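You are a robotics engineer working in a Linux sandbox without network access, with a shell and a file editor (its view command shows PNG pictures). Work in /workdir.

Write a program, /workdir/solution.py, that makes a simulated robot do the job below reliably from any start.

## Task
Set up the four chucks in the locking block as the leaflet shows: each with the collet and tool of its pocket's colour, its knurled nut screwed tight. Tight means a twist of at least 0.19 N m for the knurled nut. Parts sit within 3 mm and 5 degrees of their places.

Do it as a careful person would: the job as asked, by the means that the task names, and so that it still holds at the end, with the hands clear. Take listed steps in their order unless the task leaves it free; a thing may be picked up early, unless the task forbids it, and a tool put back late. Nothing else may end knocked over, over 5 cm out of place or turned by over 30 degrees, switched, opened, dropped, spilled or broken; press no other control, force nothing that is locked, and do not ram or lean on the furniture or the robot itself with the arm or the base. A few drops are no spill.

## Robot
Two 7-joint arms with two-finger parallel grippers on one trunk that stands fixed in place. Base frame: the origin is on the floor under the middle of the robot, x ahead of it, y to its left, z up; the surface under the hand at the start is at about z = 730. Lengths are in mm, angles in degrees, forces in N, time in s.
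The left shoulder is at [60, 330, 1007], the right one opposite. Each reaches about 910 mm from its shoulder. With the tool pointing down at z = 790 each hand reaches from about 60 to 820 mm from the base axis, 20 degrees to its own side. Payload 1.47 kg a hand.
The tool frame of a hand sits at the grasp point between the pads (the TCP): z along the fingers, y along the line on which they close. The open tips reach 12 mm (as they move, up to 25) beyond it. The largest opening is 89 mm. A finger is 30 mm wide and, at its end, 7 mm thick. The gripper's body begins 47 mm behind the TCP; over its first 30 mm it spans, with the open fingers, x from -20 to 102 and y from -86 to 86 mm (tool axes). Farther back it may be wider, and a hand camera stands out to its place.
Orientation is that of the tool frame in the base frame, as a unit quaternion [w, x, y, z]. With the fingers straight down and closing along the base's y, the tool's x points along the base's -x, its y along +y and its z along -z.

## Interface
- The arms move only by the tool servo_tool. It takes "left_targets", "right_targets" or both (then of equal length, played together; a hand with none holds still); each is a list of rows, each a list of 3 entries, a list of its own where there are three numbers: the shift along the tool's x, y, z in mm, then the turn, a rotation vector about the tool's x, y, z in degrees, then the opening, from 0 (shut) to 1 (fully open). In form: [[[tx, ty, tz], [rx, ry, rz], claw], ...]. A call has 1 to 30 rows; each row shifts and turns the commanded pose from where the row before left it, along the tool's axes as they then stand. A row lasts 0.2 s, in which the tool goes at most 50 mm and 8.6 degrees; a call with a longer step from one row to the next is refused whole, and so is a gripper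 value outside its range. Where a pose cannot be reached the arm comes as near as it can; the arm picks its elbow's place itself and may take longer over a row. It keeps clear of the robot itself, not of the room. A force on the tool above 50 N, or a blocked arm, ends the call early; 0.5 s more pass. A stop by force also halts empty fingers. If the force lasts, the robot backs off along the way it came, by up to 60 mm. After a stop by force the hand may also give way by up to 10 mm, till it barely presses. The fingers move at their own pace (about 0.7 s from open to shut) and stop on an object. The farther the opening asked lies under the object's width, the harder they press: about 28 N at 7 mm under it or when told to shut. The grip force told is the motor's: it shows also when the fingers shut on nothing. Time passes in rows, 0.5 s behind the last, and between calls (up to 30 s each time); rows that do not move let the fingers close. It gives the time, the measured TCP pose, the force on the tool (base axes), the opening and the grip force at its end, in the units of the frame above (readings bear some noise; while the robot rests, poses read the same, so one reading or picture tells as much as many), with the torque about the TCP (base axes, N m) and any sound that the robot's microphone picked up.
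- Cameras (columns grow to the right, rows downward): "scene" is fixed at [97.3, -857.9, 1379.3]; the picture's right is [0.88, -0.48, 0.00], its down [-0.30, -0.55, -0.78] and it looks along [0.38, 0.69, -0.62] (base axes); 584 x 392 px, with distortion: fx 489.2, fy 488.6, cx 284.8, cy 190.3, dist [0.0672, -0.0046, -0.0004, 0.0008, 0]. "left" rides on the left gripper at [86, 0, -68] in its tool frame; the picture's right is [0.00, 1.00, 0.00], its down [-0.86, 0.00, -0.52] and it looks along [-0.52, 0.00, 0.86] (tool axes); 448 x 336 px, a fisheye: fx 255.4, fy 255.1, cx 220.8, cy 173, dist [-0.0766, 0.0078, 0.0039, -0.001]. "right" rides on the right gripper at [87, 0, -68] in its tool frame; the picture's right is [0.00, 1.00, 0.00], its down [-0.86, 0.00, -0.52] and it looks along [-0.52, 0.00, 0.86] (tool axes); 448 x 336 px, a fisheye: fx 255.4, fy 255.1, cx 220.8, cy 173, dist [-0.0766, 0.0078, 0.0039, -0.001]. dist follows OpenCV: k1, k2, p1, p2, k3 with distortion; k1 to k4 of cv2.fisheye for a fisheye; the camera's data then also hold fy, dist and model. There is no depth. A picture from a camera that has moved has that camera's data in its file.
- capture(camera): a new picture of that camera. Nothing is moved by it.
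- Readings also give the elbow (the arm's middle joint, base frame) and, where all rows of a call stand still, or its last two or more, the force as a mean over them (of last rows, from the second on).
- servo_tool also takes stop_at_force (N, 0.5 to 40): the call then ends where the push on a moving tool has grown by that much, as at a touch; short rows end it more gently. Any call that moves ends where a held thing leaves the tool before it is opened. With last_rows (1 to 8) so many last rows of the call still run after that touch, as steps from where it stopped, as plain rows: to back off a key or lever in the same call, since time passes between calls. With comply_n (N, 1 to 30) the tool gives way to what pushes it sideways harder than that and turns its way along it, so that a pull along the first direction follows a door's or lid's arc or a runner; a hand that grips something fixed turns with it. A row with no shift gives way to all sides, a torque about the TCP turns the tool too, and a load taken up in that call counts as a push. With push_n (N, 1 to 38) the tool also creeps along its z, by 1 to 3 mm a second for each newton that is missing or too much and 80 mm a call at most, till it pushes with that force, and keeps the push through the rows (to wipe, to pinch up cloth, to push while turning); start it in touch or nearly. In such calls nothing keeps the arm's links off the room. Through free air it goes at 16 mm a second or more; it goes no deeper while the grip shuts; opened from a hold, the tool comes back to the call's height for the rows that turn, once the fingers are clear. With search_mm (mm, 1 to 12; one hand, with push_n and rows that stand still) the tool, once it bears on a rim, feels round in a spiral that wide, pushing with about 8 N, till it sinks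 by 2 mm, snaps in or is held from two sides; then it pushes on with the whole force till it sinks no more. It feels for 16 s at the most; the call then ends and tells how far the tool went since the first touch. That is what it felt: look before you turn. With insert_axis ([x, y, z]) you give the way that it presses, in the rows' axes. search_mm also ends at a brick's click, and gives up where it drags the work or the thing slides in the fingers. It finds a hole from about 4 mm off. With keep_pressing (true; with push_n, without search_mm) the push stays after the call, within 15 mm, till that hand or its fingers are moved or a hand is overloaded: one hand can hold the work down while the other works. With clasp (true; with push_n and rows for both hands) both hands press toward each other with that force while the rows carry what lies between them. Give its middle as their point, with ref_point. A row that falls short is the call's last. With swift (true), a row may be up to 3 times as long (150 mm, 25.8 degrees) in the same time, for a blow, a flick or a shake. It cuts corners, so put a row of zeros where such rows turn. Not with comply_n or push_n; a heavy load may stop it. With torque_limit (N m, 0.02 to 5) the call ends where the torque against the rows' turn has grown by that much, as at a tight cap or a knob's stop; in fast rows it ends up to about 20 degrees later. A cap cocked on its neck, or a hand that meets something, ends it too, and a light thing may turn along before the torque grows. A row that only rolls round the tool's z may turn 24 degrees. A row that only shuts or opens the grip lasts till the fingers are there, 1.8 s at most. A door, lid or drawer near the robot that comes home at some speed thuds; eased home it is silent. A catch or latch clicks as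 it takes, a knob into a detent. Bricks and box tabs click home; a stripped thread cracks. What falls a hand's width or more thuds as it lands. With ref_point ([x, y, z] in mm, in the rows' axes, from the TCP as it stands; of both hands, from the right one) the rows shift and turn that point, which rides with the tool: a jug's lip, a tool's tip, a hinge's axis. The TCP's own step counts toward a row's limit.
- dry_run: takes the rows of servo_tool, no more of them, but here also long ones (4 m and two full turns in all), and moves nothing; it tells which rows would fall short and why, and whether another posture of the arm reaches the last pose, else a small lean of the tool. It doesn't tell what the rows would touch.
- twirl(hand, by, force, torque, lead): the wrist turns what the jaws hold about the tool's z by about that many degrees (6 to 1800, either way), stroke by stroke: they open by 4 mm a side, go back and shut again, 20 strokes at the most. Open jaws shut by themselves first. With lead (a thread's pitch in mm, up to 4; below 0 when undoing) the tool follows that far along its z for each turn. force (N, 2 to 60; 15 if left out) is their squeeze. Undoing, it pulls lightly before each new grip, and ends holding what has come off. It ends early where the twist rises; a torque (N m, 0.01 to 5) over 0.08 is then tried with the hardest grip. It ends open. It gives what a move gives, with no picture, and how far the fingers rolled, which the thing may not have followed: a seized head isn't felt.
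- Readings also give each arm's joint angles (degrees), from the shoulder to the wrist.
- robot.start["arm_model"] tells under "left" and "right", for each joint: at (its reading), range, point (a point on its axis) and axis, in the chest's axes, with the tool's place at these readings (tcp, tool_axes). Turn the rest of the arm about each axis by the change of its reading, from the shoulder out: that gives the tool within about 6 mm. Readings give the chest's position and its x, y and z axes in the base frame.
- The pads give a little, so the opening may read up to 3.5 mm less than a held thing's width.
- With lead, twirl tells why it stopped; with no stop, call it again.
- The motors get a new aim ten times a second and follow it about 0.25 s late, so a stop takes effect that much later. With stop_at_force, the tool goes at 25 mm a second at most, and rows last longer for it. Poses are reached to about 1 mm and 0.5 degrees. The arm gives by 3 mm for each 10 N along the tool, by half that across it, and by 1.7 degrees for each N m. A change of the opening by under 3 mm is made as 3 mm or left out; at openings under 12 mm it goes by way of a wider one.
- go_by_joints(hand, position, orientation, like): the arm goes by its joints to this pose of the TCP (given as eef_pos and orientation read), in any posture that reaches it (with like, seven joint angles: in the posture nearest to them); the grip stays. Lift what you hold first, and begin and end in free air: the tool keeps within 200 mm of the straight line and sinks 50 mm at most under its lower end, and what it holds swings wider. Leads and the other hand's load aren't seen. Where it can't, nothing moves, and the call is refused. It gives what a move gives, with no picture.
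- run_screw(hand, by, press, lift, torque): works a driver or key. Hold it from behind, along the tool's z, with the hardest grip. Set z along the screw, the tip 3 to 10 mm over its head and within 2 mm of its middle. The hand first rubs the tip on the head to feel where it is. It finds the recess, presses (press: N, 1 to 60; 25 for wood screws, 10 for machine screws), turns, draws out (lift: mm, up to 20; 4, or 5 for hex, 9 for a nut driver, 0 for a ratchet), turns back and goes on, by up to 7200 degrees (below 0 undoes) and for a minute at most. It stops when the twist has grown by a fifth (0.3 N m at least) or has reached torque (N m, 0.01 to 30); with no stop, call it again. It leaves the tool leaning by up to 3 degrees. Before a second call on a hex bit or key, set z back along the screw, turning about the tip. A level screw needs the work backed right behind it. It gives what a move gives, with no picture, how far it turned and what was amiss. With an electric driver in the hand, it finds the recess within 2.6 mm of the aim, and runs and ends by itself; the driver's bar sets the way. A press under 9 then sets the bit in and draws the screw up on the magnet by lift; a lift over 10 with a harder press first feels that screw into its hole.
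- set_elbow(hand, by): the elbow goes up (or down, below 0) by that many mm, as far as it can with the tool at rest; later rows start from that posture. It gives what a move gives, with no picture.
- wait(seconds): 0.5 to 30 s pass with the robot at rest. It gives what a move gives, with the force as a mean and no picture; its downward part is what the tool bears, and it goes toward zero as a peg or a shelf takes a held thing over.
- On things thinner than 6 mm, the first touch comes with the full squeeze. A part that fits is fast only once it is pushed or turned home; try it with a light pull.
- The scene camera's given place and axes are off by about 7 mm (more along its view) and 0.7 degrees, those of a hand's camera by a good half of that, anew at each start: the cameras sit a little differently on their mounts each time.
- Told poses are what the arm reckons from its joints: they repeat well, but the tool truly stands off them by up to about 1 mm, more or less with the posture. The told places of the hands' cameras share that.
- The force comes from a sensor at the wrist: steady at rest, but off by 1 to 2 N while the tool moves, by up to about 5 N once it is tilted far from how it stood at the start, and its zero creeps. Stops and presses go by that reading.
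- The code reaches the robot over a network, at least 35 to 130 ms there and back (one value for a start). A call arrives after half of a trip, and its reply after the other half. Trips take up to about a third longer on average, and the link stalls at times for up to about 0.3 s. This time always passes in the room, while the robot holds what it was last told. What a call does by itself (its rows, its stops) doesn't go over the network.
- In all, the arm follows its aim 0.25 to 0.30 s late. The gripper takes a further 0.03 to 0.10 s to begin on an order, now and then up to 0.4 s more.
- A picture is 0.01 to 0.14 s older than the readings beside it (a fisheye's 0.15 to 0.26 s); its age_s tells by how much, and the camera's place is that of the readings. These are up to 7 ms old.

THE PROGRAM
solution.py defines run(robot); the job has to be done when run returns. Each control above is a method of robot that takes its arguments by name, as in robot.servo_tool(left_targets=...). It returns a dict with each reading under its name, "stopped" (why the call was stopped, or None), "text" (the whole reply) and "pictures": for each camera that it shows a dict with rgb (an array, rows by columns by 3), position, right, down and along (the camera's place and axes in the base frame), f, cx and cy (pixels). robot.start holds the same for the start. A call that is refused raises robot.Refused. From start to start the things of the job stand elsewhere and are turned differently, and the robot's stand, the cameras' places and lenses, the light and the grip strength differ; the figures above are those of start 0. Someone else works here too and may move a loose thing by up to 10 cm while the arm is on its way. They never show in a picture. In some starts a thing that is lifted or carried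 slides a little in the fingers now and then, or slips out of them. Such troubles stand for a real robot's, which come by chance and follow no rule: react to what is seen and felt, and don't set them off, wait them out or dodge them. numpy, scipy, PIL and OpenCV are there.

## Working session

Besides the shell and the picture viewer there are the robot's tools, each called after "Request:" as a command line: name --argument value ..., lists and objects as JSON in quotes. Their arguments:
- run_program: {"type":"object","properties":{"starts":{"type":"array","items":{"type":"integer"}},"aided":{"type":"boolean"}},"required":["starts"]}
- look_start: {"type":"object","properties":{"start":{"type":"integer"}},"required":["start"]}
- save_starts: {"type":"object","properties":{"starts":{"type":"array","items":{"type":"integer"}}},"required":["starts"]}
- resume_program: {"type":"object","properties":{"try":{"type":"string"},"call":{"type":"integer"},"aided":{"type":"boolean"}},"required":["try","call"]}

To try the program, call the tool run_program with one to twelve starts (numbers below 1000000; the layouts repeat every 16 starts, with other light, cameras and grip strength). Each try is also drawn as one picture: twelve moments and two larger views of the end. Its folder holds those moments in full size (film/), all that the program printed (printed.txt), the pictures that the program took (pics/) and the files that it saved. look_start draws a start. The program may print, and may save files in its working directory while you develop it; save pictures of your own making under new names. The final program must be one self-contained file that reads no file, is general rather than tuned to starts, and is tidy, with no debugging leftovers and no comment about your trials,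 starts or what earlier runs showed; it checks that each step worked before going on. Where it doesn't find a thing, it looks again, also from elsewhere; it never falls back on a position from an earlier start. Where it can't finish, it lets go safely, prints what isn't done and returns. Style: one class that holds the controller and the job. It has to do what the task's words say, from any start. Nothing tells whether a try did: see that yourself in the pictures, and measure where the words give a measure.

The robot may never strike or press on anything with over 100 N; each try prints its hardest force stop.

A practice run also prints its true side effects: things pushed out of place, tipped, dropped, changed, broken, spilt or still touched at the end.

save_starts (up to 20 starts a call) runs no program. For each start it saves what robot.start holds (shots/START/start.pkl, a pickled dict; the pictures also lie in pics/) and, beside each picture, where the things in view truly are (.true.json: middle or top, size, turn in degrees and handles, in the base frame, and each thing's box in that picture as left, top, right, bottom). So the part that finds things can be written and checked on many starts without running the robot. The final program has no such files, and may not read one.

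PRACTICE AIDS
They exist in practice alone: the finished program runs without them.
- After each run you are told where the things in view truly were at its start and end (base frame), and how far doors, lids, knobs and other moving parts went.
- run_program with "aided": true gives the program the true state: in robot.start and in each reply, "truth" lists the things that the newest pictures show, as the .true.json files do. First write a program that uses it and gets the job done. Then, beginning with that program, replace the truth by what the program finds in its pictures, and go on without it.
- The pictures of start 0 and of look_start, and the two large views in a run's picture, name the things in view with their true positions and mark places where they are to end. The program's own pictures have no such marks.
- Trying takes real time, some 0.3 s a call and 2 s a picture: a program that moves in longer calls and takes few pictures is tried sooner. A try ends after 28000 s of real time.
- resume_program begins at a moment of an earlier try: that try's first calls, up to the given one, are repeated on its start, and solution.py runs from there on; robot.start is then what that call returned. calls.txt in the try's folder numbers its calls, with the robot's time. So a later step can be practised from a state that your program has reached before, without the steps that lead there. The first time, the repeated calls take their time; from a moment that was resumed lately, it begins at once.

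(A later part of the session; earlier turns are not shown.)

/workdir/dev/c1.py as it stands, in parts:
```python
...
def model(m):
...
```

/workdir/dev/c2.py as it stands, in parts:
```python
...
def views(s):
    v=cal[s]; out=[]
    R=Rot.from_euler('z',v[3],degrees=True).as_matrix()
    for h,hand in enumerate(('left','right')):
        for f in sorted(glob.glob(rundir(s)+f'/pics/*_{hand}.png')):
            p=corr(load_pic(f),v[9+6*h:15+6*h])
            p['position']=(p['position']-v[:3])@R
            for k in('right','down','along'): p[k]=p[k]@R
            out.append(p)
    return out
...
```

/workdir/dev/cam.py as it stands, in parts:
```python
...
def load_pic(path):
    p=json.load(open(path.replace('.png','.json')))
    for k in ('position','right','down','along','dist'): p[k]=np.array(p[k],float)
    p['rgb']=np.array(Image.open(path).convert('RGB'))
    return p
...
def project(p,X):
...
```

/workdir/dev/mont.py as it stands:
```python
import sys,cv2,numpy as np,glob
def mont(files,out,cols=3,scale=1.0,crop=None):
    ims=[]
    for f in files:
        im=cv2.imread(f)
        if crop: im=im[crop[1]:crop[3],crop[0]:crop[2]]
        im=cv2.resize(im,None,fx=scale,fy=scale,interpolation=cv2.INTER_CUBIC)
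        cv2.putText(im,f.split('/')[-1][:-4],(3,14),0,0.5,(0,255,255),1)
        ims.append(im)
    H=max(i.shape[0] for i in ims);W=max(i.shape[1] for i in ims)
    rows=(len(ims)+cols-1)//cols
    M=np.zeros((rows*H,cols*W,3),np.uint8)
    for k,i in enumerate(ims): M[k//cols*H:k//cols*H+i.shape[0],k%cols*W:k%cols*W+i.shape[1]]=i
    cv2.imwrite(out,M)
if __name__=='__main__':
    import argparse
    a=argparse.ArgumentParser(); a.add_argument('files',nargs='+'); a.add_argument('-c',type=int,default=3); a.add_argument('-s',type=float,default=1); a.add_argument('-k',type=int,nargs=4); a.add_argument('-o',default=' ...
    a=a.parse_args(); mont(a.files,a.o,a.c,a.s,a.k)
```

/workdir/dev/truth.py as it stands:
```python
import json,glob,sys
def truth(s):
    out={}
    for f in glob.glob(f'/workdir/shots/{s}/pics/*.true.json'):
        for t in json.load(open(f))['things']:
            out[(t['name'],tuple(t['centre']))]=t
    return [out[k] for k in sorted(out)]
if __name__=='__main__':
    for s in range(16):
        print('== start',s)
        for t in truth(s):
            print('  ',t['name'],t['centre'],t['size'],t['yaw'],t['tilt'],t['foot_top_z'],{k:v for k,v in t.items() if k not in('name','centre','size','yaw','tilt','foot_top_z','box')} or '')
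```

View /workdir/dev/t.png

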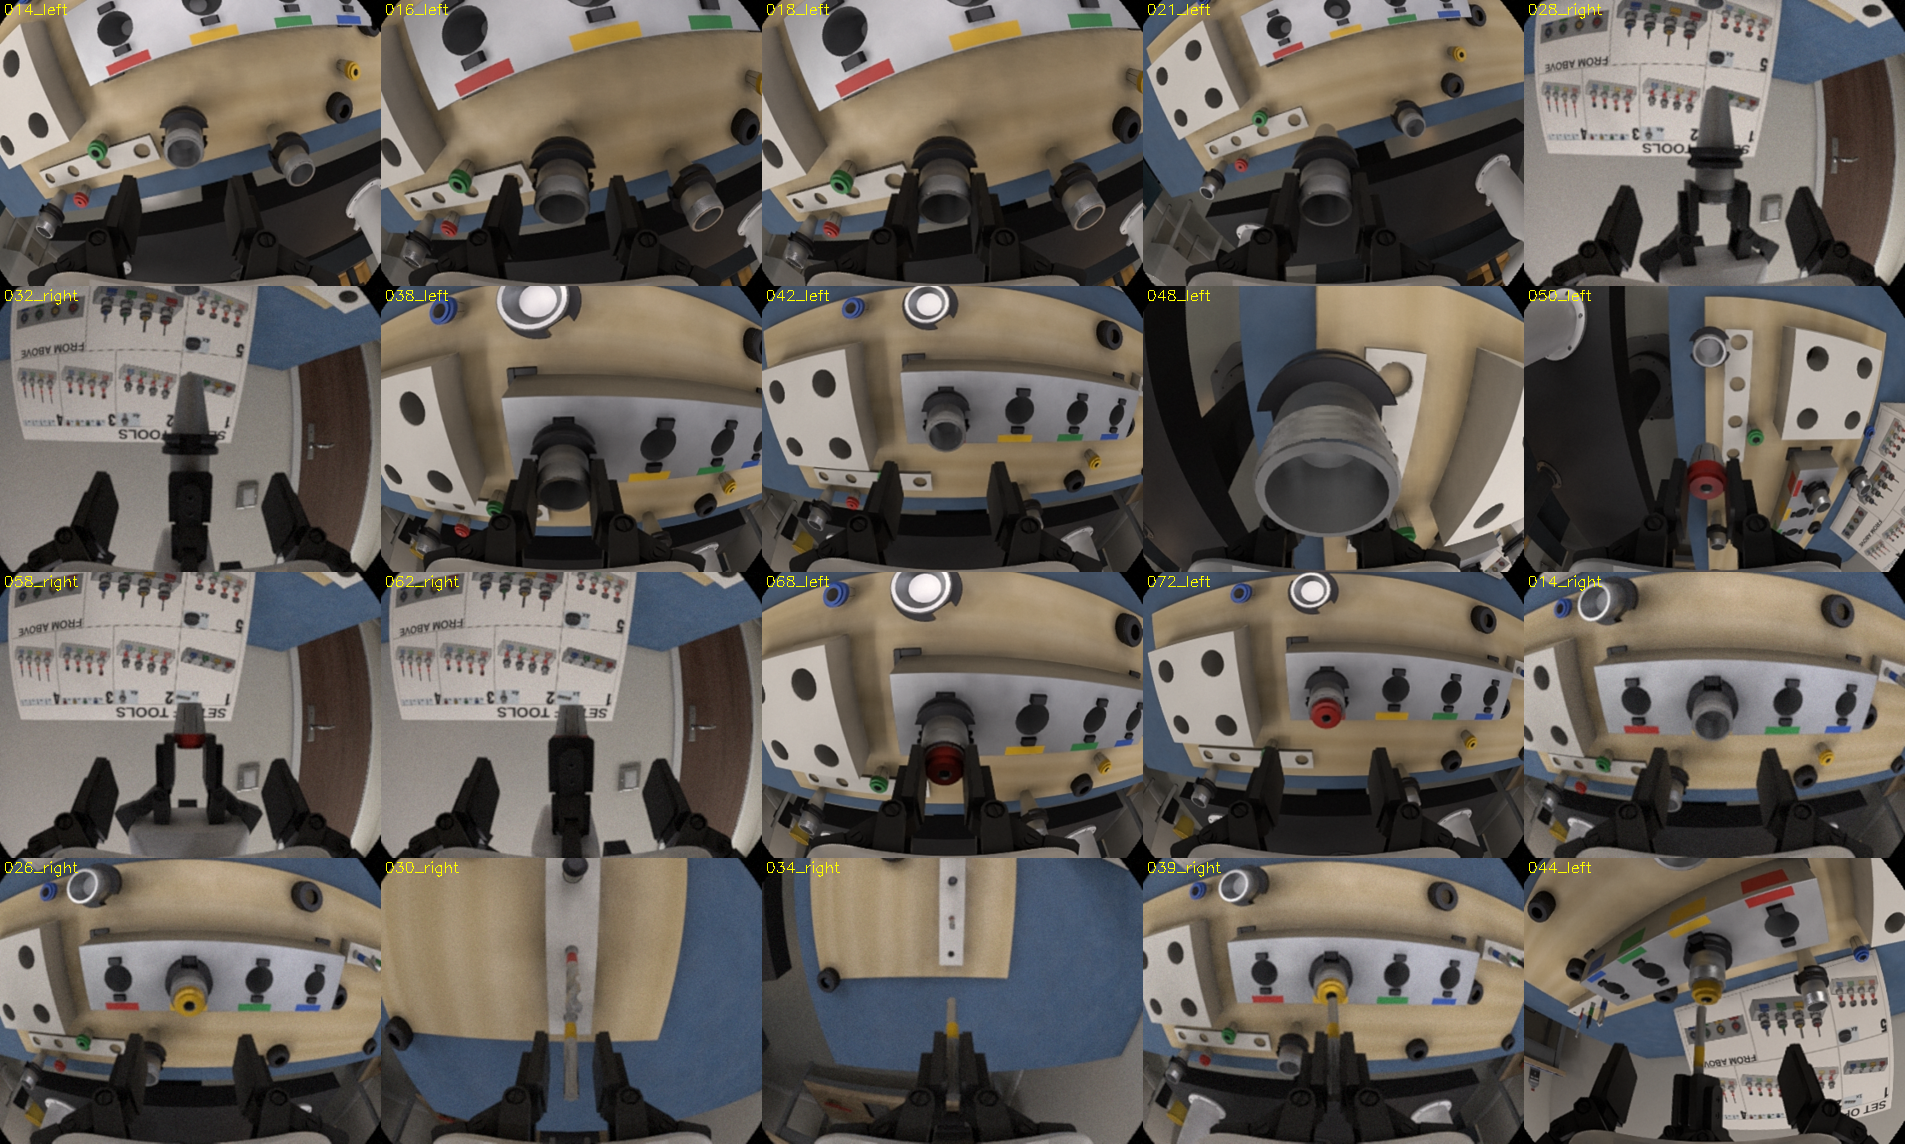

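```bash
cd /workdir; python dev/mont.py runs/009_start0/pics/{041,046,049,054,059,065,068}_right.png runs/010_start0/pics/{060,069,080}_right.png -c 5 -s 1.7 -k 110 60 340 336; python - <<'E'
import sys; sys.path.insert(0,'/workdir/dev'); import os; os.chdir('/workdir/dev')
from c2 import *
def side(p,c,W,z0,z1,res=0.25):
    d=np.array(c[:2])-p['position'][:2]; d/=np.linalg.norm(d); e=np.array([d[1],-d[0],0])
    u=np.arange(-W,W,res); z=np.arange(z1,z0,-res)
    X=np.array(c)+u[None,:,None]*e+z[:,None,None]*np.array([0,0,1.])
    uv=project(p,X).astype(np.float32); im=cv2.remap(p['rgb'],uv[...,0],uv[...,1],cv2.INTER_CUBIC)
    for k in range(0,int(z1),10):
        y=int((z1-k)/res); cv2.line(im,(0,y),(8,y),(255,0,255),1); cv2.putText(im,str(k),(8,y+4),0,0.35,(255,0,255),1)
    return im
R=[]
for s in (13,5):
  P=views(s); row=[]
  for k in range(4):
    c=np.array([40,-205-50*k,-54.4])
    def q(p):
        d=c+[0,0,50]-p['position']; uv=project(p,c+[0,0,60]); n=np.linalg.norm(d)
        return np.hypot(*d[:2])/n/n*(5<uv[0]<440 and 5<uv[1]<215)
    for p in sorted(P,key=q)[-3:]: row.append(side(p,c,18,10,105))
  R.append(np.hstack(row))
Image.fromarray(np.vstack(R)).save('t2.png')
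E
```

```text
(no output)
```

View /workdir/dev/t.png

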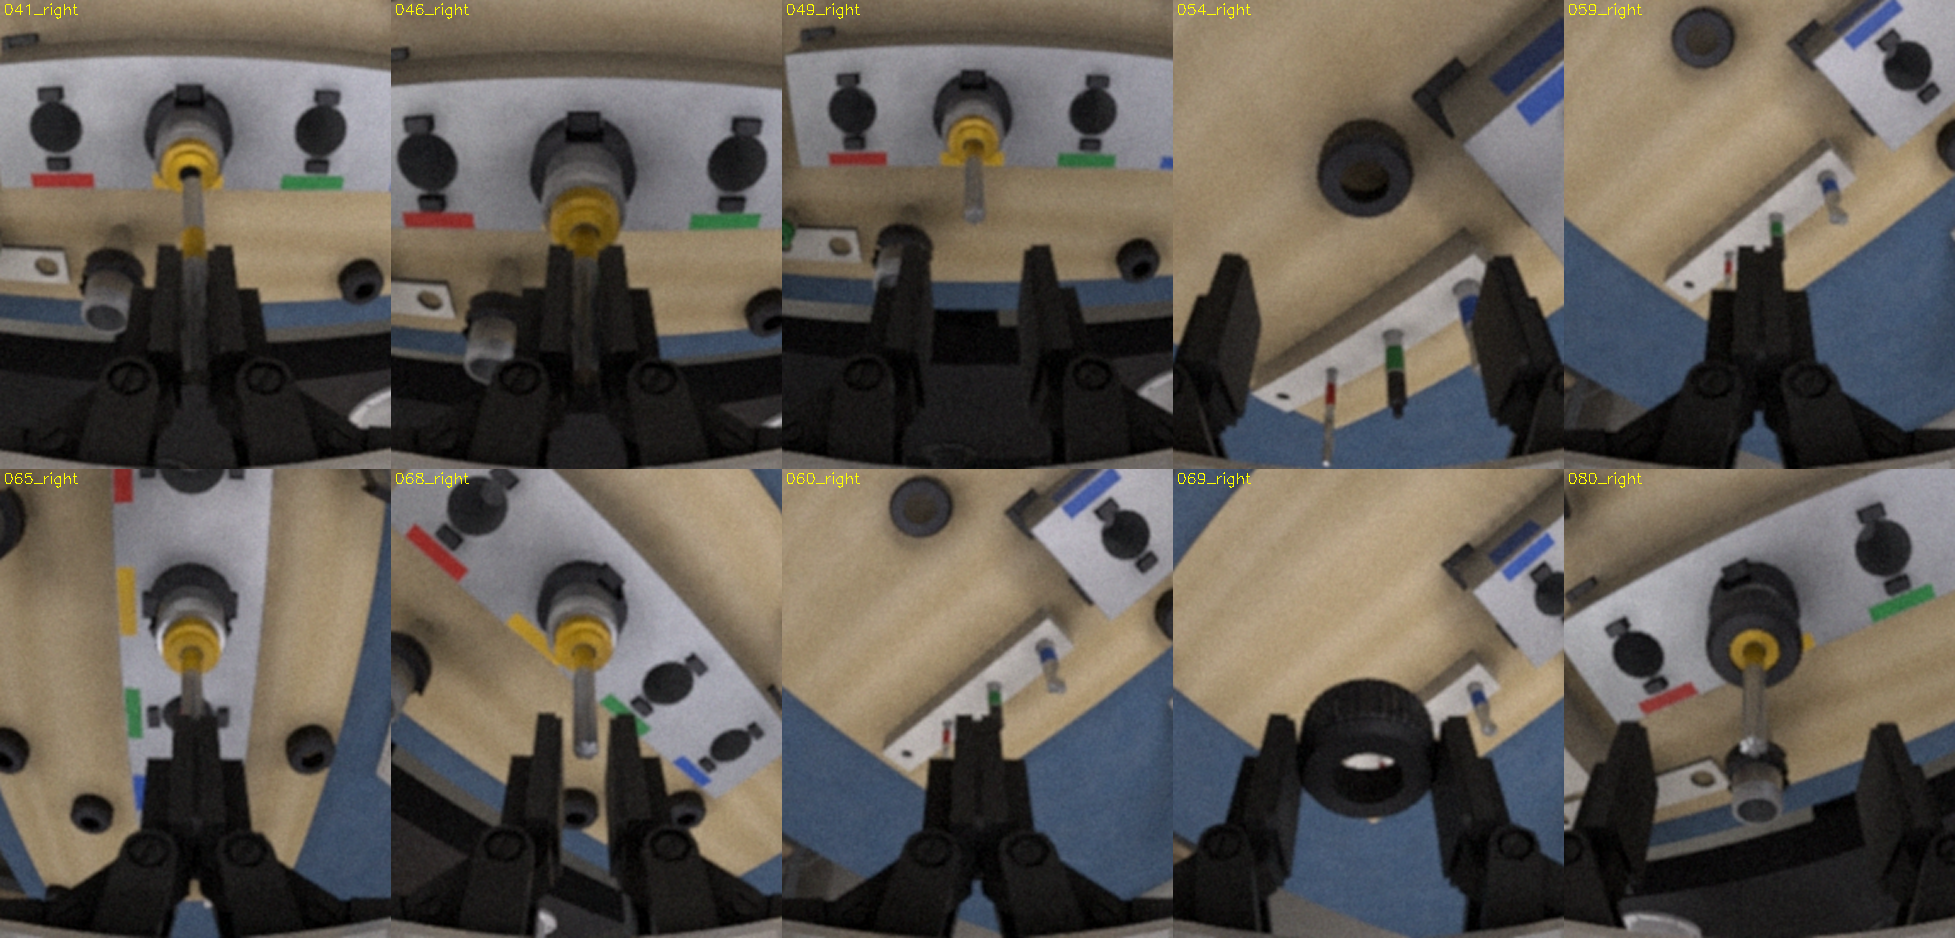

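View /workdir/dev/t2.png

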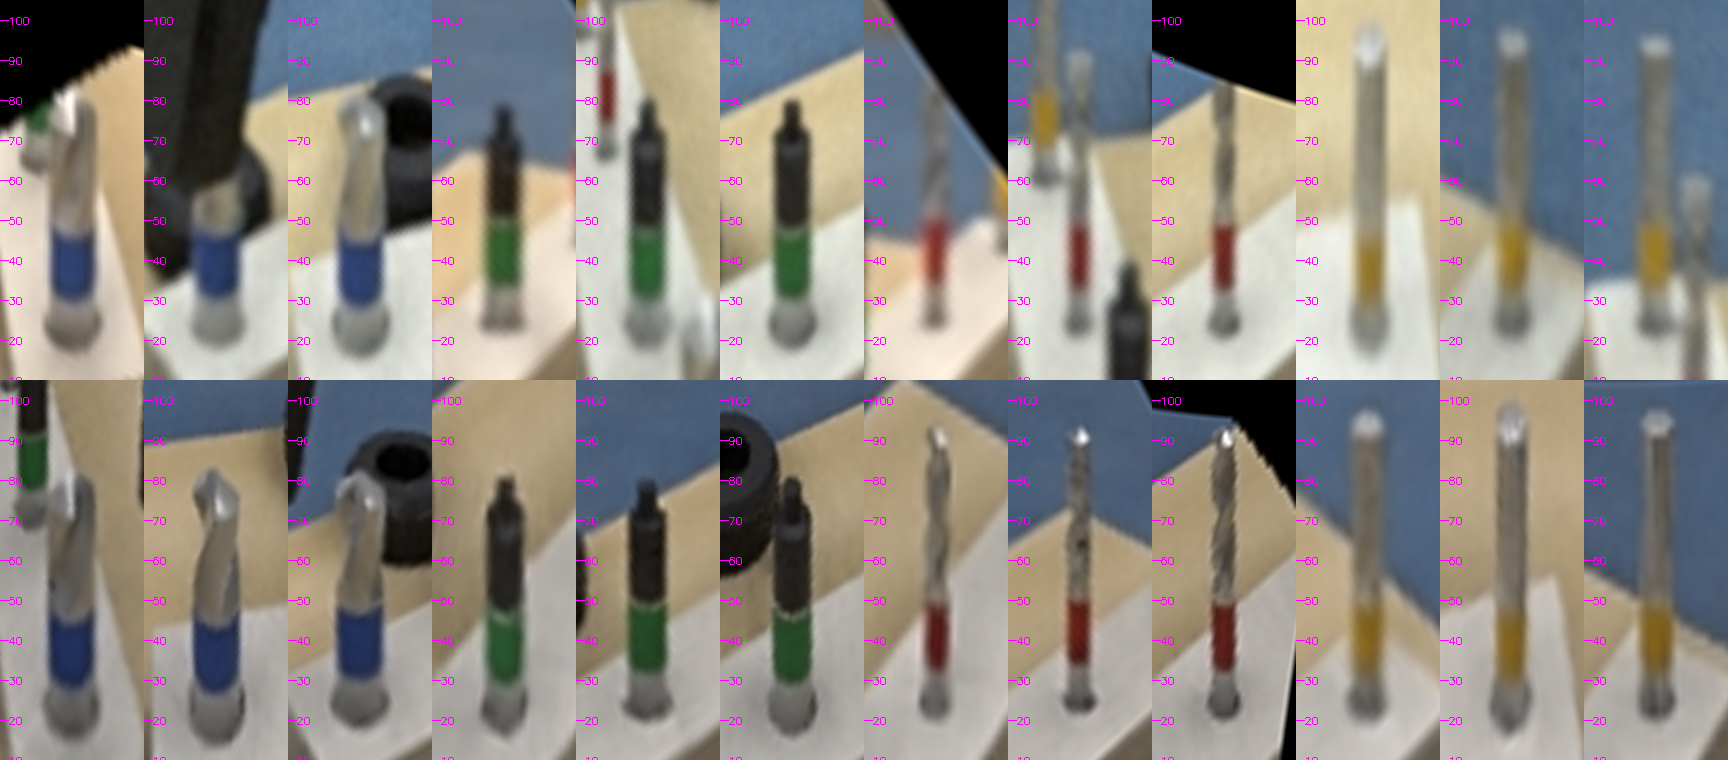

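```bash
mkdir -p /workdir/src && cd /workdir/src
cat > make.sh <<'E'
#!/bin/bash
cd /workdir/src && cat s[0-9]*.py > /workdir/dev/sol.py && python -m py_compile /workdir/dev/sol.py && if [ "$1" = go ]; then cp /workdir/dev/sol.py /workdir/solution.py; fi
E
chmod +x make.sh
cat > s0_head.py <<'E'
"""Set up four collet chucks in the locking block: chucks, collets, tools, then nuts.

Lengths are in mm and angles in degrees. A pose is a 4 x 4 matrix. Unless said otherwise it is given in
the site frame, whose origin lies on the board under the middle of the block, with y along the block.
A part's own frame has its origin at the end that goes in first, z along its axis and, for a chuck,
x through the two slots of its flange.
"""
from functools import lru_cache
from itertools import product
from types import SimpleNamespace as Record

import cv2
import numpy as np
from scipy import ndimage
from scipy.optimize import least_squares
from scipy.spatial.transform import Rotation

cv2.setNumThreads(1)

SIDES = {'left': 1, 'right': -1}
FULL_OPENING = 88.8
UP = np.array([0.0, 0.0, 1.0])

RED, YELLOW, GREEN, BLUE, BLACK, STEEL, TABLE, WOOD, WHITE, GREY, FLANK, UNKNOWN = range(12)
COLOURS = ('red', 'yellow', 'green', 'blue')

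# The fixtures on the board: x range, y range, top, and what the top and the sides look like.
TABLE_TOP, BLOCK_TOP, STAND_TOP = -12.0, 54.0, 51.5
BOARD = (-190, 130, -400, 400, 0.0, WOOD, WOOD)
BLOCK = (-40, 40, -155, 155, BLOCK_TOP, GREY, FLANK)
STAND = (-84, 69, 211, 364, STAND_TOP, WHITE, FLANK)
STRIP = (-163, -127, 137, 353, 7.5, WHITE, FLANK)
RACK = (24, 56, -371, -189, 24.0, WHITE, FLANK)
POCKETS = [(0.0, 112.5 - 75 * k) for k in range(4)]
RACK_HOLES = [(40.0, y) for y in (-305, -355, -255, -205)]
STAND_HOLES = list(product((-50.0, 35.0), (245.0, 330.0)))
STRIP_HOLES = [(-145.0, 155.0 + 60 * k) for k in range(4)]
KEYS = [(x - 3.8, x + 3.8, y - 7.3, y + 7.3, BLOCK_TOP + 5, BLACK, BLACK)
        for x in (-21.3, 21.3) for _, y in POCKETS]
CLAMPS = [(x - 13, x + 13, y - 13, y + 13, 10.0, BLACK, BLACK) for x in (-34, 34) for y in (-150, 150)]
FIXTURES = [BOARD, BLOCK, STAND, STRIP, RACK] + KEYS + CLAMPS
LEAFLET = Record(width=420.0, length=297.0, lean=25.0)

# Outlines of the parts, round from the lower end: radius, height, and the look from there to the next.
TOOL_RADII, TOOL_LENGTHS = (3.0, 4.0, 5.0, 6.0), (92.0, 94.0, 78.0, 82.0)
OUTLINES = {
    ('chuck', None): ((0, 0, STEEL), (8.8, 0, STEEL), (15.9, 48.4, BLACK), (23, 48.4, BLACK), (23, 64.4, BLACK),
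                      (16, 64.4, STEEL), (15.8, 92, STEEL), (13, 92, STEEL), (9, 68, STEEL), (0, 68, STEEL)),
    ('nut', None): ((15.5, 0, BLACK), (21, 0, BLACK), (21, 20, BLACK), (19, 22, BLACK), (11, 22, BLACK),
                    (11, 16, BLACK), (15.5, 12, BLACK), (15.5, 0, BLACK)),
    **{('collet', c): ((r, 0, STEEL), (9, 0, STEEL), (12.5, 24, c), (12.5, 30, c), (10, 30, c), (10, 34, c),
                       (r + 0.5, 34, UNKNOWN), (r, 0, UNKNOWN)) for c, r in enumerate(TOOL_RADII)},
    **{('tool', c): ((0, 0, STEEL), (r, 0, STEEL), (r, 36, c), (r, 52, STEEL), (r, n - 1, STEEL), (0, n, STEEL))
       for c, (r, n) in enumerate(zip(TOOL_RADII, TOOL_LENGTHS)) if c != GREEN},
    ('tool', GREEN): ((0, 0, STEEL), (5, 0, STEEL), (5, 36, GREEN), (5, 52, BLACK), (5, 70, BLACK), (2, 71, BLACK),
                      (2, 78, BLACK), (0, 78, BLACK)),
}
SLOT_HALF_WIDTH = 8.2
E
cat > s1_geom.py <<'E'


# ---------------------------------------------------------------------------------------------- geometry

def unit(v):
    v = np.asarray(v, float)
    return v / np.maximum(np.linalg.norm(v, axis=-1, keepdims=True), 1e-9)


def pose(position=(0, 0, 0), turn=(0, 0, 0)):
    """The pose at a position, turned by a rotation vector."""
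    frame = np.eye(4)
    frame[:3, :3] = Rotation.from_rotvec(np.array(turn, float), degrees=True).as_matrix()
    frame[:3, 3] = position
    return frame


def turned(axis, angle):
    return pose(turn=angle * np.eye(3)['xyz'.index(axis)])


def pose_along(position, z_axis, x_hint=(1.0, 0.01, 0.02)):
    """The pose at a position with the given z, and x as near to a hint as can be."""
    frame = pose(position)
    y_axis = unit(np.cross(z_axis, x_hint))
    frame[:3, :3] = np.stack([np.cross(y_axis, unit(z_axis)), y_axis, unit(z_axis)], 1)
    return frame


def inverse(frame):
    return np.linalg.inv(frame)


def carried(frame, points):
    """Points given in a frame (or in each of many), in the frame's parent."""
    if frame.ndim == 2:
        return np.asarray(points) @ frame[:3, :3].T + frame[:3, 3]
    return np.asarray(points) @ frame[:, :3, :3].transpose(0, 2, 1) + frame[:, None, :3, 3]


def turn_between(a, b):
    """The rotation vector, in a's axes, that takes pose a to pose b."""
    return Rotation.from_matrix(a[:3, :3].T @ b[:3, :3]).as_rotvec(degrees=True)


def angle_between(u, v):
    return np.degrees(np.arccos(np.clip(np.sum(unit(u) * unit(v), -1), -1, 1)))


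def grid(*axes):
    return np.stack(np.meshgrid(*axes, indexing='ij'), -1).reshape(-1, len(axes)).astype(float)


def box_skin(low, high, spacing):
    """Points on the faces of a box."""
    points = grid(*[np.linspace(a, b, int(np.ceil(abs(b - a) / spacing)) + 1) for a, b in zip(low, high)])
    return points[(np.isclose(points, low) | np.isclose(points, high)).any(1)]


def circle(centre, radius, count):
    """Points on a level circle, and the tangents there."""
    angles = (np.arange(count) + 0.5) * 2 * np.pi / count
    radial = np.stack([np.cos(angles), np.sin(angles), 0 * angles], 1)
    return np.hstack([np.asarray(centre) + radius * radial, np.cross(UP, radial)])


def line(start, end, count):
    """Points on a line, and the tangents there."""
    start, end = np.array(start, float), np.array(end, float)
    points = start + (np.arange(count)[:, None] + 0.5) / count * (end - start)
    return np.hstack([points, np.tile(unit(end - start), (count, 1))])


def cast_on_part(model, origins, rays, slots=True):
    """How far rays go till they meet a part (all in its own frame), and what they meet."""
    (ox, oy, oz), (dx, dy, dz) = np.broadcast_to(origins, rays.shape).T, rays.T
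    dz = np.where(np.abs(dz) < 1e-6, 1e-6, dz)
    depth, look = np.full(len(rays), np.inf), np.full(len(rays), UNKNOWN)
    outline = OUTLINES[model]
    for (r0, z0, material), (r1, z1, _) in zip(outline, outline[1:]):
        if z0 == z1:
            t = (z0 - oz) / dz
            radius = np.hypot(ox + t * dx, oy + t * dy)
            hits = [(t, (radius - r0) * (radius - r1) <= 0)]
        else:
            slope = (r1 - r0) / (z1 - z0)
            base, gain = r0 + slope * (oz - z0), slope * dz
            a, b = dx * dx + dy * dy - gain * gain + 1e-12, ox * dx + oy * dy - base * gain
            square = b * b - a * (ox * ox + oy * oy - base * base)
            root = np.sqrt(np.maximum(square, 0))
            hits = [(t, (square > 0) & ((oz + t * dz - z0) * (oz + t * dz - z1) <= 0))
                    for t in ((-b - root) / a, (root - b) / a)]
        for t, met in hits:
            if slots and model[0] == 'chuck' and material == BLACK:
                met &= np.abs(oy + t * dy) > SLOT_HALF_WIDTH
            met &= (t > 0) & (t < depth)
            depth[met], look[met] = t[met], material
    return depth, look


def cast_on_box(box, origin, rays):
    """How far rays go till they meet a fixture, and whether they meet its top."""
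    near, far = np.zeros(len(rays), np.float32), np.full(len(rays), np.inf, np.float32)
    for k, span in enumerate((box[0:2], box[2:4], (TABLE_TOP, box[4]))):
        a, b = [np.float32(side - origin[k]) / rays[:, k] for side in span]
        entry = np.minimum(a, b)
        near, far = np.maximum(near, entry), np.minimum(far, np.maximum(a, b))
    return np.where(near < far, near, np.inf), entry >= near


@lru_cache(None)
def length_of(model):
    return max(z for _, z, _ in OUTLINES[model])


def centre_of(part):
    return carried(part.pose, UP * length_of(part.model) / 2)


@lru_cache(None)
def skin_of(model, spacing=2.0):
    """Points all over a part."""
    outline = np.array(OUTLINES[model], float)[:, :2]
    rings = np.vstack([np.linspace(a, b, int(np.linalg.norm(b - a) / spacing) + 2)[:-1]
                       for a, b in zip(outline, outline[1:])])
    return np.vstack([circle(z * UP, r, int(2 * np.pi * r / spacing) + 1)[:, :3] for r, z in rings])


def finger_tip(width):
    """How far the finger tips reach beyond the tool's origin at an opening."""
    return np.sqrt(55 ** 2 - (width / 2 - 9) ** 2) - 29.9


def finger_boxes(width):
    """The tips, the fingers and their knuckles, as boxes in the tool frame."""
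    tip, half = finger_tip(width), width / 2
    boxes = [((-15.5, half, tip - 8), (15.5, half + 7.5, tip)),
             ((-17.5, half, tip - 38), (17.5, half + 16, tip - 8)),
             ((-19, max(half - 14, 0), min(tip - 72, -50)), (19, half + 36, tip - 36))]
    return [(np.multiply(low, (1, s, 1)), np.multiply(high, (1, s, 1))) for low, high in boxes for s in (1, -1)]


# ---------------------------------------------------------------------------------------------- pictures

def project(view, points):
    """Pixel places of points in a hand camera's picture."""
    local = (points - view.eye[:3, 3]) @ view.eye[:3, :3]
    radius = np.hypot(local[..., 0], local[..., 1]) + 1e-9
    angle = np.minimum(np.arctan2(radius, local[..., 2]), 1.5)
    f, centre, dist = view.lens
    square = angle * angle
    scale = angle * (1 + square * (dist[0] + square * (dist[1] + square * (dist[2] + square * dist[3])))) / radius
    return local[..., :2] * scale[..., None] * f + centre


@lru_cache(4)
def lens_rays(lens, shape):
    """The direction of each pixel in the camera's own axes."""
    f, centre, dist = lens
    plane = (grid(np.arange(shape[0]), np.arange(shape[1]))[:, ::-1] - centre) / f
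    bent = angle = np.linalg.norm(plane, axis=1) + 1e-9
    for _ in range(12):
        angle = bent / np.polyval(list(dist[::-1]) + [1], angle ** 2)
    rays = np.column_stack([plane * (np.sin(angle) / bent)[:, None], np.cos(angle)])
    return rays.reshape(shape + (3,)).astype(np.float32)


def sample(image, pixels, border=0):
    """An image's values at pixel places of any shape."""
    flat = pixels.reshape(-1, 2).astype(np.float32)
    padded = np.resize(flat, (len(flat) // 256 + 1, 256, 2))
    values = cv2.remap(image, padded, None, cv2.INTER_LINEAR, borderValue=border)
    return values.reshape((-1,) + image.shape[2:])[:len(flat)].reshape(pixels.shape[:-1] + image.shape[2:])


def hull_mask(view, clouds):
    """The pixels that any of some convex clouds of points covers."""
    mask = np.zeros(view.rgb.shape[:2], np.uint8)
    for cloud in clouds:
        cv2.fillConvexPoly(mask, cv2.convexHull(np.round(project(view, cloud)).astype(np.int32)), 1)
    return mask > 0


def find_edges(view, contour, reach):
    """For points with tangents: the strongest edge within some pixels across each, its normal, and if there is one."""
    pixels = project(view, contour[:, :3])
    normals = unit(project(view, contour[:, :3] + 0.1 * contour[:, 3:]) - pixels)[:, ::-1] * (-1, 1)
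    steps = np.arange(-reach - 1, reach + 1.01, 0.5)
    profile = sample(view.smooth, pixels[:, None] + steps[:, None] * normals[:, None]).astype(np.float32) / 256
    slope = np.linalg.norm(profile[:, 2:] - profile[:, :-2], axis=2)
    peak, rows = slope[:, 1:-1].argmax(1) + 1, np.arange(len(pixels))
    before, top, after = slope[rows, peak - 1], slope[rows, peak], slope[rows, peak + 1]
    offset = steps[peak + 1] + 0.25 * np.clip((before - after) / np.minimum(before - 2 * top + after, -1e-6), -2, 2)
    found = (top >= before) & (top >= after) & (top > 6) & (sample(view.clear, pixels) > 0)
    return pixels + offset[:, None] * normals, normals, found
E
cat > ../dev/ds.py <<'E'
# offline access to saved pictures
import sys,glob,json,pickle,re,numpy as np
sys.path.insert(0,'/workdir/dev')
from cam import load_pic
from truth import truth
import sol
from sol import *
np.set_printoptions(suppress=True,linewidth=200,precision=2)
def rundir(s): return f'/workdir/runs/012_start{s}' if s in (1,2,3,4) else f'/workdir/runs/013_start{s}'
def start(s): return pickle.load(open(f'/workdir/shots/{s}/start.pkl','rb'))
E
./make.sh; cd ..; cat runs/013_start0/pics/005_right.json; head -c 900 runs/013_start0/calls.txt; python - <<'E'
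import pickle,numpy as np
for s in (0,1,2,3):
    d=pickle.load(open(f'/workdir/shots/{s}/start.pkl','rb')); 
    if s==0: print(d.keys()); print(d['arm_model']['left']); print({k:v for k,v in d['pictures']['left'].items() if k!='rgb'})
    print(d['chest position'],d['chest axes'],d['left_eef_pos'],d['right_eef_pos'])
E
```

```text
{"position": [376.1, -402.2, 1061.3], "right": [-0.2177, -0.976, -0.0019], "down": [-0.9759, 0.2177, 0.0194], "along": [-0.0185, 0.0061, -0.9998], "f": 255.4, "cx": 220.8, "cy": 173.0, "fy": 255.1, "dist": [-0.0766, 0.0078, 0.0039, -0.001], "model": "fisheye", "age_s": 0.193}1 3.8 s go_by_joints
2 7.3 s go_by_joints
3 8.5 s wait
4 8.6 s capture
5 10.6 s go_by_joints
6 11.8 s wait
7 11.9 s capture
8 14.0 s go_by_joints
9 15.2 s wait
10 15.3 s capture
11 17.2 s go_by_joints
12 18.3 s wait
13 18.4 s capture
14 21.4 s go_by_joints
15 22.5 s wait
16 22.6 s capture
17 25.0 s go_by_joints
18 26.1 s wait
19 26.2 s capture
20 28.7 s go_by_joints
21 29.8 s wait
22 30.0 s capture
23 35.3 s go_by_joints
24 36.4 s wait
25 36.5 s capture
26 39.2 s go_by_joints
27 40.4 s wait
28 40.5 s capture
29 44.3 s go_by_joints
30 46.8 s go_by_joints
31 47.9 s wait
32 48.1 s capture
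33 50.0 s go_by_joints
34 51.2 s wait
35 51.3 s capture
36 53.5 s go_by_joints
37 54.6 s wait
38 54.7 s capture
39 57.1 s go_by_joints
40 58.2 s wait
41 58.3 s capture
42 60.4 s go_by_joints
43 61.5 s wait
44 61.6 s capture
45 64.0 s go_by_joints
46 65.2 s wait
47 65.3 s capture
48 67.8 s go_by_joints
49 6dict_keys(['stopped', 'text', 'time_s', 'left_eef_pos', 'left_orientation', 'left_contact_force', 'left_ft_torque', 'left_width', 'left_grip_force', 'left_joint angles', 'left_elbow', 'right_eef_pos', 'right_orientation', 'right_contact_force', 'right_ft_torque', 'right_width', 'right_grip_force', 'right_joint angles', 'right_elbow', 'chest position', 'chest axes', 'pictures', 'arm_model'])
{'at': [40.02, -10.48, -12.82, 120.69, -2.49, 69.61, -151.75], 'range': [[-175.0, 175.0], [-116.0, 118.0], [-175.0, 175.0], [-3.0, 181.0], [-175.0, 175.0], [-95.0, 178.0], [-175.0, 175.0]], 'point': [[60.0, 330.0, 0.0], [60.0, 330.0, 0.0], [19.2, 364.3, 288.1], [65.2, 340.8, 297.4], [373.3, 179.0, 250.3], [373.3, 179.0, 250.3], [440.1, 143.0, 153.2]], 'axis': [[0.0, 0.0, -1.0], [0.6431, 0.7658, 0.0], [0.1392, -0.1169, -0.9833], [0.4599, 0.8871, -0.0404], [-0.8252, 0.4437, 0.3494], [0.4737, 0.8807, 0.0003], [0.0008, -0.0008, 1.0]], 'slides': [False, False, False, False, False, False, False], 'tcp': [440.0, 143.2, 3.4], 'tool_axes': [[-1.0, 0.0005, 0.0008], [0.0005, 1.0, 0.0008], [-0.0008, 0.0008, -1.0]]}
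{'position': array([ 353.3,  143.1, 1079.1]), 'right': array([7.0e-04, 1.0e+00, 1.9e-03]), 'down': array([ 0.8568, -0.0016,  0.5157]), 'along': array([ 0.5157,  0.0013, -0.8568]), 'f': 255.4, 'cx': 220.8, 'cy': 173.0, 'fy': 255.1, 'dist': array([-0.0766,  0.0078,  0.0039, -0.001 ]), 'model': 'fisheye', 'age_s': 0.158}
[-0.1, -0.1, 1007.0] [[1.0, -0.0004, 0.0], [0.0004, 1.0, 0.0], [0.0, 0.0, 1.0]] [440.1, 143.1, 1010.4] [409.5, -215.1, 1032.6]
[-0.0, 0.1, 1007.0] [[1.0, -0.0004, 0.0], [0.0004, 1.0, 0.0], [0.0, 0.0, 1.0]] [429.3, 172.2, 1001.5] [398.3, -237.1, 1110.1]
[0.1, -0.1, 1007.1] [[1.0, -0.0004, 0.0], [0.0004, 1.0, 0.0], [0.0, 0.0, 1.0]] [385.5, 254.4, 1065.1] [450.1, -107.1, 1032.9]
[0.2, -0.1, 1006.9] [[1.0, -0.0004, 0.0], [0.0004, 1.0, 0.0], [0.0, 0.0, 1.0]] [426.8, 178.3, 1028.0] [432.8, -163.8, 1023.9]
```

```bash
cd /workdir/src && cat > s2_see.py <<'E'


def fixture_contour():
    """The edges of the fixtures' tops, as points with tangents."""
    pieces = []
    for x0, x1, y0, y1, z, _, _ in (BOARD, BLOCK, STAND, STRIP, RACK):
        pieces += [line((x, y0, z), (x, y1, z), (y1 - y0) // 16) for x in (x0, x1)]
        pieces += [line((x0, y, z), (x1, y, z), (x1 - x0) // 12) for y in (y0, y1)]
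    for x, y in POCKETS:
        rim = circle((x, y, BLOCK_TOP), 15.8, 24)
        pieces += [rim[np.abs(rim[:, 0]) < 12], line((-29, y - 17, BLOCK_TOP), (-29, y + 17, BLOCK_TOP), 6)]
        pieces += [line((-31, y + side, BLOCK_TOP), (-37, y + side, BLOCK_TOP), 2) for side in (-20, 20)]
    pieces += [circle((x, y, STAND_TOP), 16.2, 12) for x, y in STAND_HOLES]
    return np.vstack(pieces)


def fixture_backdrop(view):
    """For each pixel, how far off the bare table or fixture is, and what it looks like there."""
    origin = view.eye[:3, 3]
    rays = view.rays.reshape(-1, 3) @ view.eye[:3, :3].T.astype(np.float32) + np.float32(1e-9)
    depth = np.float32(TABLE_TOP - origin[2]) / np.minimum(rays[:, 2], -1e-3)
    look = np.full(len(rays), TABLE, np.uint8)
    for box in FIXTURES:
        skin = box_skin((box[0], box[2], TABLE_TOP), (box[1], box[3], box[4]), 60)
        near = np.flatnonzero(cv2.dilate(hull_mask(view, [skin]).astype(np.uint8), None, iterations=2))
        distance, on_top = cast_on_box(box, origin, rays[near])
        first = distance < depth[near]
        depth[near[first]], look[near[first]] = distance[first], np.where(on_top[first], box[5], box[6])
    x, y, z = (origin.astype(np.float32) + depth[:, None] * rays).T
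    for holes, top, radius, inside in ((POCKETS, BLOCK_TOP, 15.8, BLACK), (STAND_HOLES, STAND_TOP, 16.2, UNKNOWN),
                                       (STRIP_HOLES, STRIP[4], 10.7, FLANK), (RACK_HOLES, RACK[4], 6, UNKNOWN)):
        level = np.flatnonzero(np.abs(z - top) < 0.1)
        for hole in holes:
            look[level[np.hypot(x[level] - hole[0], y[level] - hole[1]) < radius]] = inside
    for colour, (_, middle) in enumerate(POCKETS):
        look[(np.abs(y - middle) < 20) & (np.abs(x + 35) < 6) & (z > BLOCK_TOP - 30) & (z < BLOCK_TOP + 1)] = colour
    return depth.reshape(view.clear.shape), look.reshape(view.clear.shape)


def paint(view, depth, look, part):
    """Draw a part into a view's depths and looks."""
    cloud = carried(part.pose, skin_of(part.model, 8.0))
    where = np.nonzero(cv2.dilate(hull_mask(view, [cloud]).astype(np.uint8), None))
    eye = inverse(part.pose) @ view.eye
    distance, met = cast_on_part(part.model, eye[:3, 3], view.rays[where] @ eye[:3, :3].T)
    first = distance < depth[where]
    depth[where], look[where] = np.where(first, distance, depth[where]), np.where(first, met, look[where])


def tints(rgb, wood):
    """Brightness and two hue ratios of colours, as logarithms and against the colour of the board."""
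    ratio = np.log((rgb + np.float32(12)) / (np.float32(wood) + 12))
    return ratio @ np.array([[1 / 3, 1, 0], [1 / 3, -1, 1], [1 / 3, 0, -1]], np.float32)


def make_view(hand, picture, width):
    """A picture with its lens, the told place of its camera and the pixels that the fingers leave clear."""
    rgb = np.ascontiguousarray(picture['rgb'], np.uint8)
    mount = pose(picture['position'])
    mount[:3, :3] = Rotation.from_matrix(np.column_stack([picture[k] for k in ('right', 'down', 'along')])).as_matrix()
    lens = (picture['f'], picture['fy']), (picture['cx'], picture['cy']), tuple(picture['dist'])
    smooth = (cv2.GaussianBlur(rgb.astype(np.float32), (0, 0), 0.8) * 256).astype(np.uint16)
    return Record(hand=hand, rgb=rgb, smooth=smooth, mount=mount, lens=lens, width=width,
                  rays=lens_rays(lens, rgb.shape[:2]))


def clear_pixels(view, tool, margin):
    """Where a picture shows neither the hand's own fingers nor the dark rim of the lens."""
    clouds = [carried(tool, box_skin(low, high, 12)) for low, high in finger_boxes(view.width)]
    hidden = hull_mask(view, clouds).astype(np.uint8)
    hidden[-12:] = 1
    hidden[view.rays[..., 2] < 0.52] = 1
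    return 1 - cv2.dilate(hidden, None, iterations=margin)
E
./make.sh; cd ../dev; cat >> ds.py <<'E'
CAL=pickle.load(open('/workdir/dev/cal16.pkl','rb'))
CAMT=np.eye(4); CAMT[:3,:3]=np.array([[0,1,0],[-0.857,0,-0.5155],[-0.5155,0,0.857]]).T; CAMT[:3,3]=[86.6,0,-68.5]
def site(s):
    v=CAL[s]; return pose([v[0],v[1],v[2]-54.4],[0,0,v[3]])
def views(s):
    v=CAL[s]; out=[]
    for h,hand in enumerate(('left','right')):
        for f in sorted(glob.glob(rundir(s)+f'/pics/*_{hand}.png')):
            w=make_view(hand,load_pic(f),0 if s in (1,2,3,4) and '000_' not in f else 88.8)
            c=v[9+6*h:15+6*h]; w.eye=inverse(site(s))@w.mount@pose(c[:3],c[3:])
            w.clear=clear_pixels(w,inverse(site(s))@w.mount@inverse(CAMT),3); w.file=f
            out.append(w)
    return out
TOOLN={'twist drill':0,'reamer':1,'edge finder':2,'spot drill':3}
def model_of(n):
    if n=='collet chuck': return ('chuck',None)
    if n=='knurled nut': return ('nut',None)
    if n in TOOLN: return ('tool',TOOLN[n])
    if n.endswith(' collet'): return ('collet',COLOURS.index(n.split()[0]))
def true_parts(s,S=None):
    out=[]; S=site(s) if S is None else S
    for t in truth(s):
        m=model_of(t['name'])
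        if m is None: continue
        T=inverse(S)@pose(np.array(t['centre'])-UP*length_of(m)/2,[0,0,t['yaw']+90])
        out.append(Record(model=m,pose=T,tilt=t['tilt'],centre=carried(inverse(S),t['centre']),t=t))
    return out
PAL=np.array([[255,0,0],[255,220,0],[0,200,0],[0,0,255],[0,0,0],[150,150,170],[70,110,150],[200,170,120],[255,255,255],[190,190,200],[120,100,80],[255,0,255]],np.uint8)
E
cat > t1.py <<'E'
from ds import *
import time
from PIL import Image
R=[]
for s,ks in ((11,(1,5)),(2,(15,12))):
    V=views(s); P=[p for p in true_parts(s) if p.tilt<2]
    for k in ks:
        v=V[k]; t=time.time(); d,l=fixture_backdrop(v); t1=time.time()
        for p in P: paint(v,d,l,p)
        print(t1-t,time.time()-t1)
        im=cv2.resize(v.rgb,None,fx=2,fy=2); L=cv2.resize(np.where(v.clear>0,l,20).astype(np.uint8),None,fx=2,fy=2,interpolation=cv2.INTER_NEAREST)
        e=(L!=np.roll(L,1,0))|(L!=np.roll(L,1,1)); im[e]=(0,255,0); R.append(im)
Image.fromarray(np.vstack([np.hstack(R[:2]),np.hstack(R[2:])])).save('t.png')
E
python t1.py
```

```text
0.07992839813232422 0.053113460540771484
0.09778666496276855 0.0360260009765625
0.03786206245422363 0.03753066062927246
0.042316436767578125 0.03249621391296387
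```

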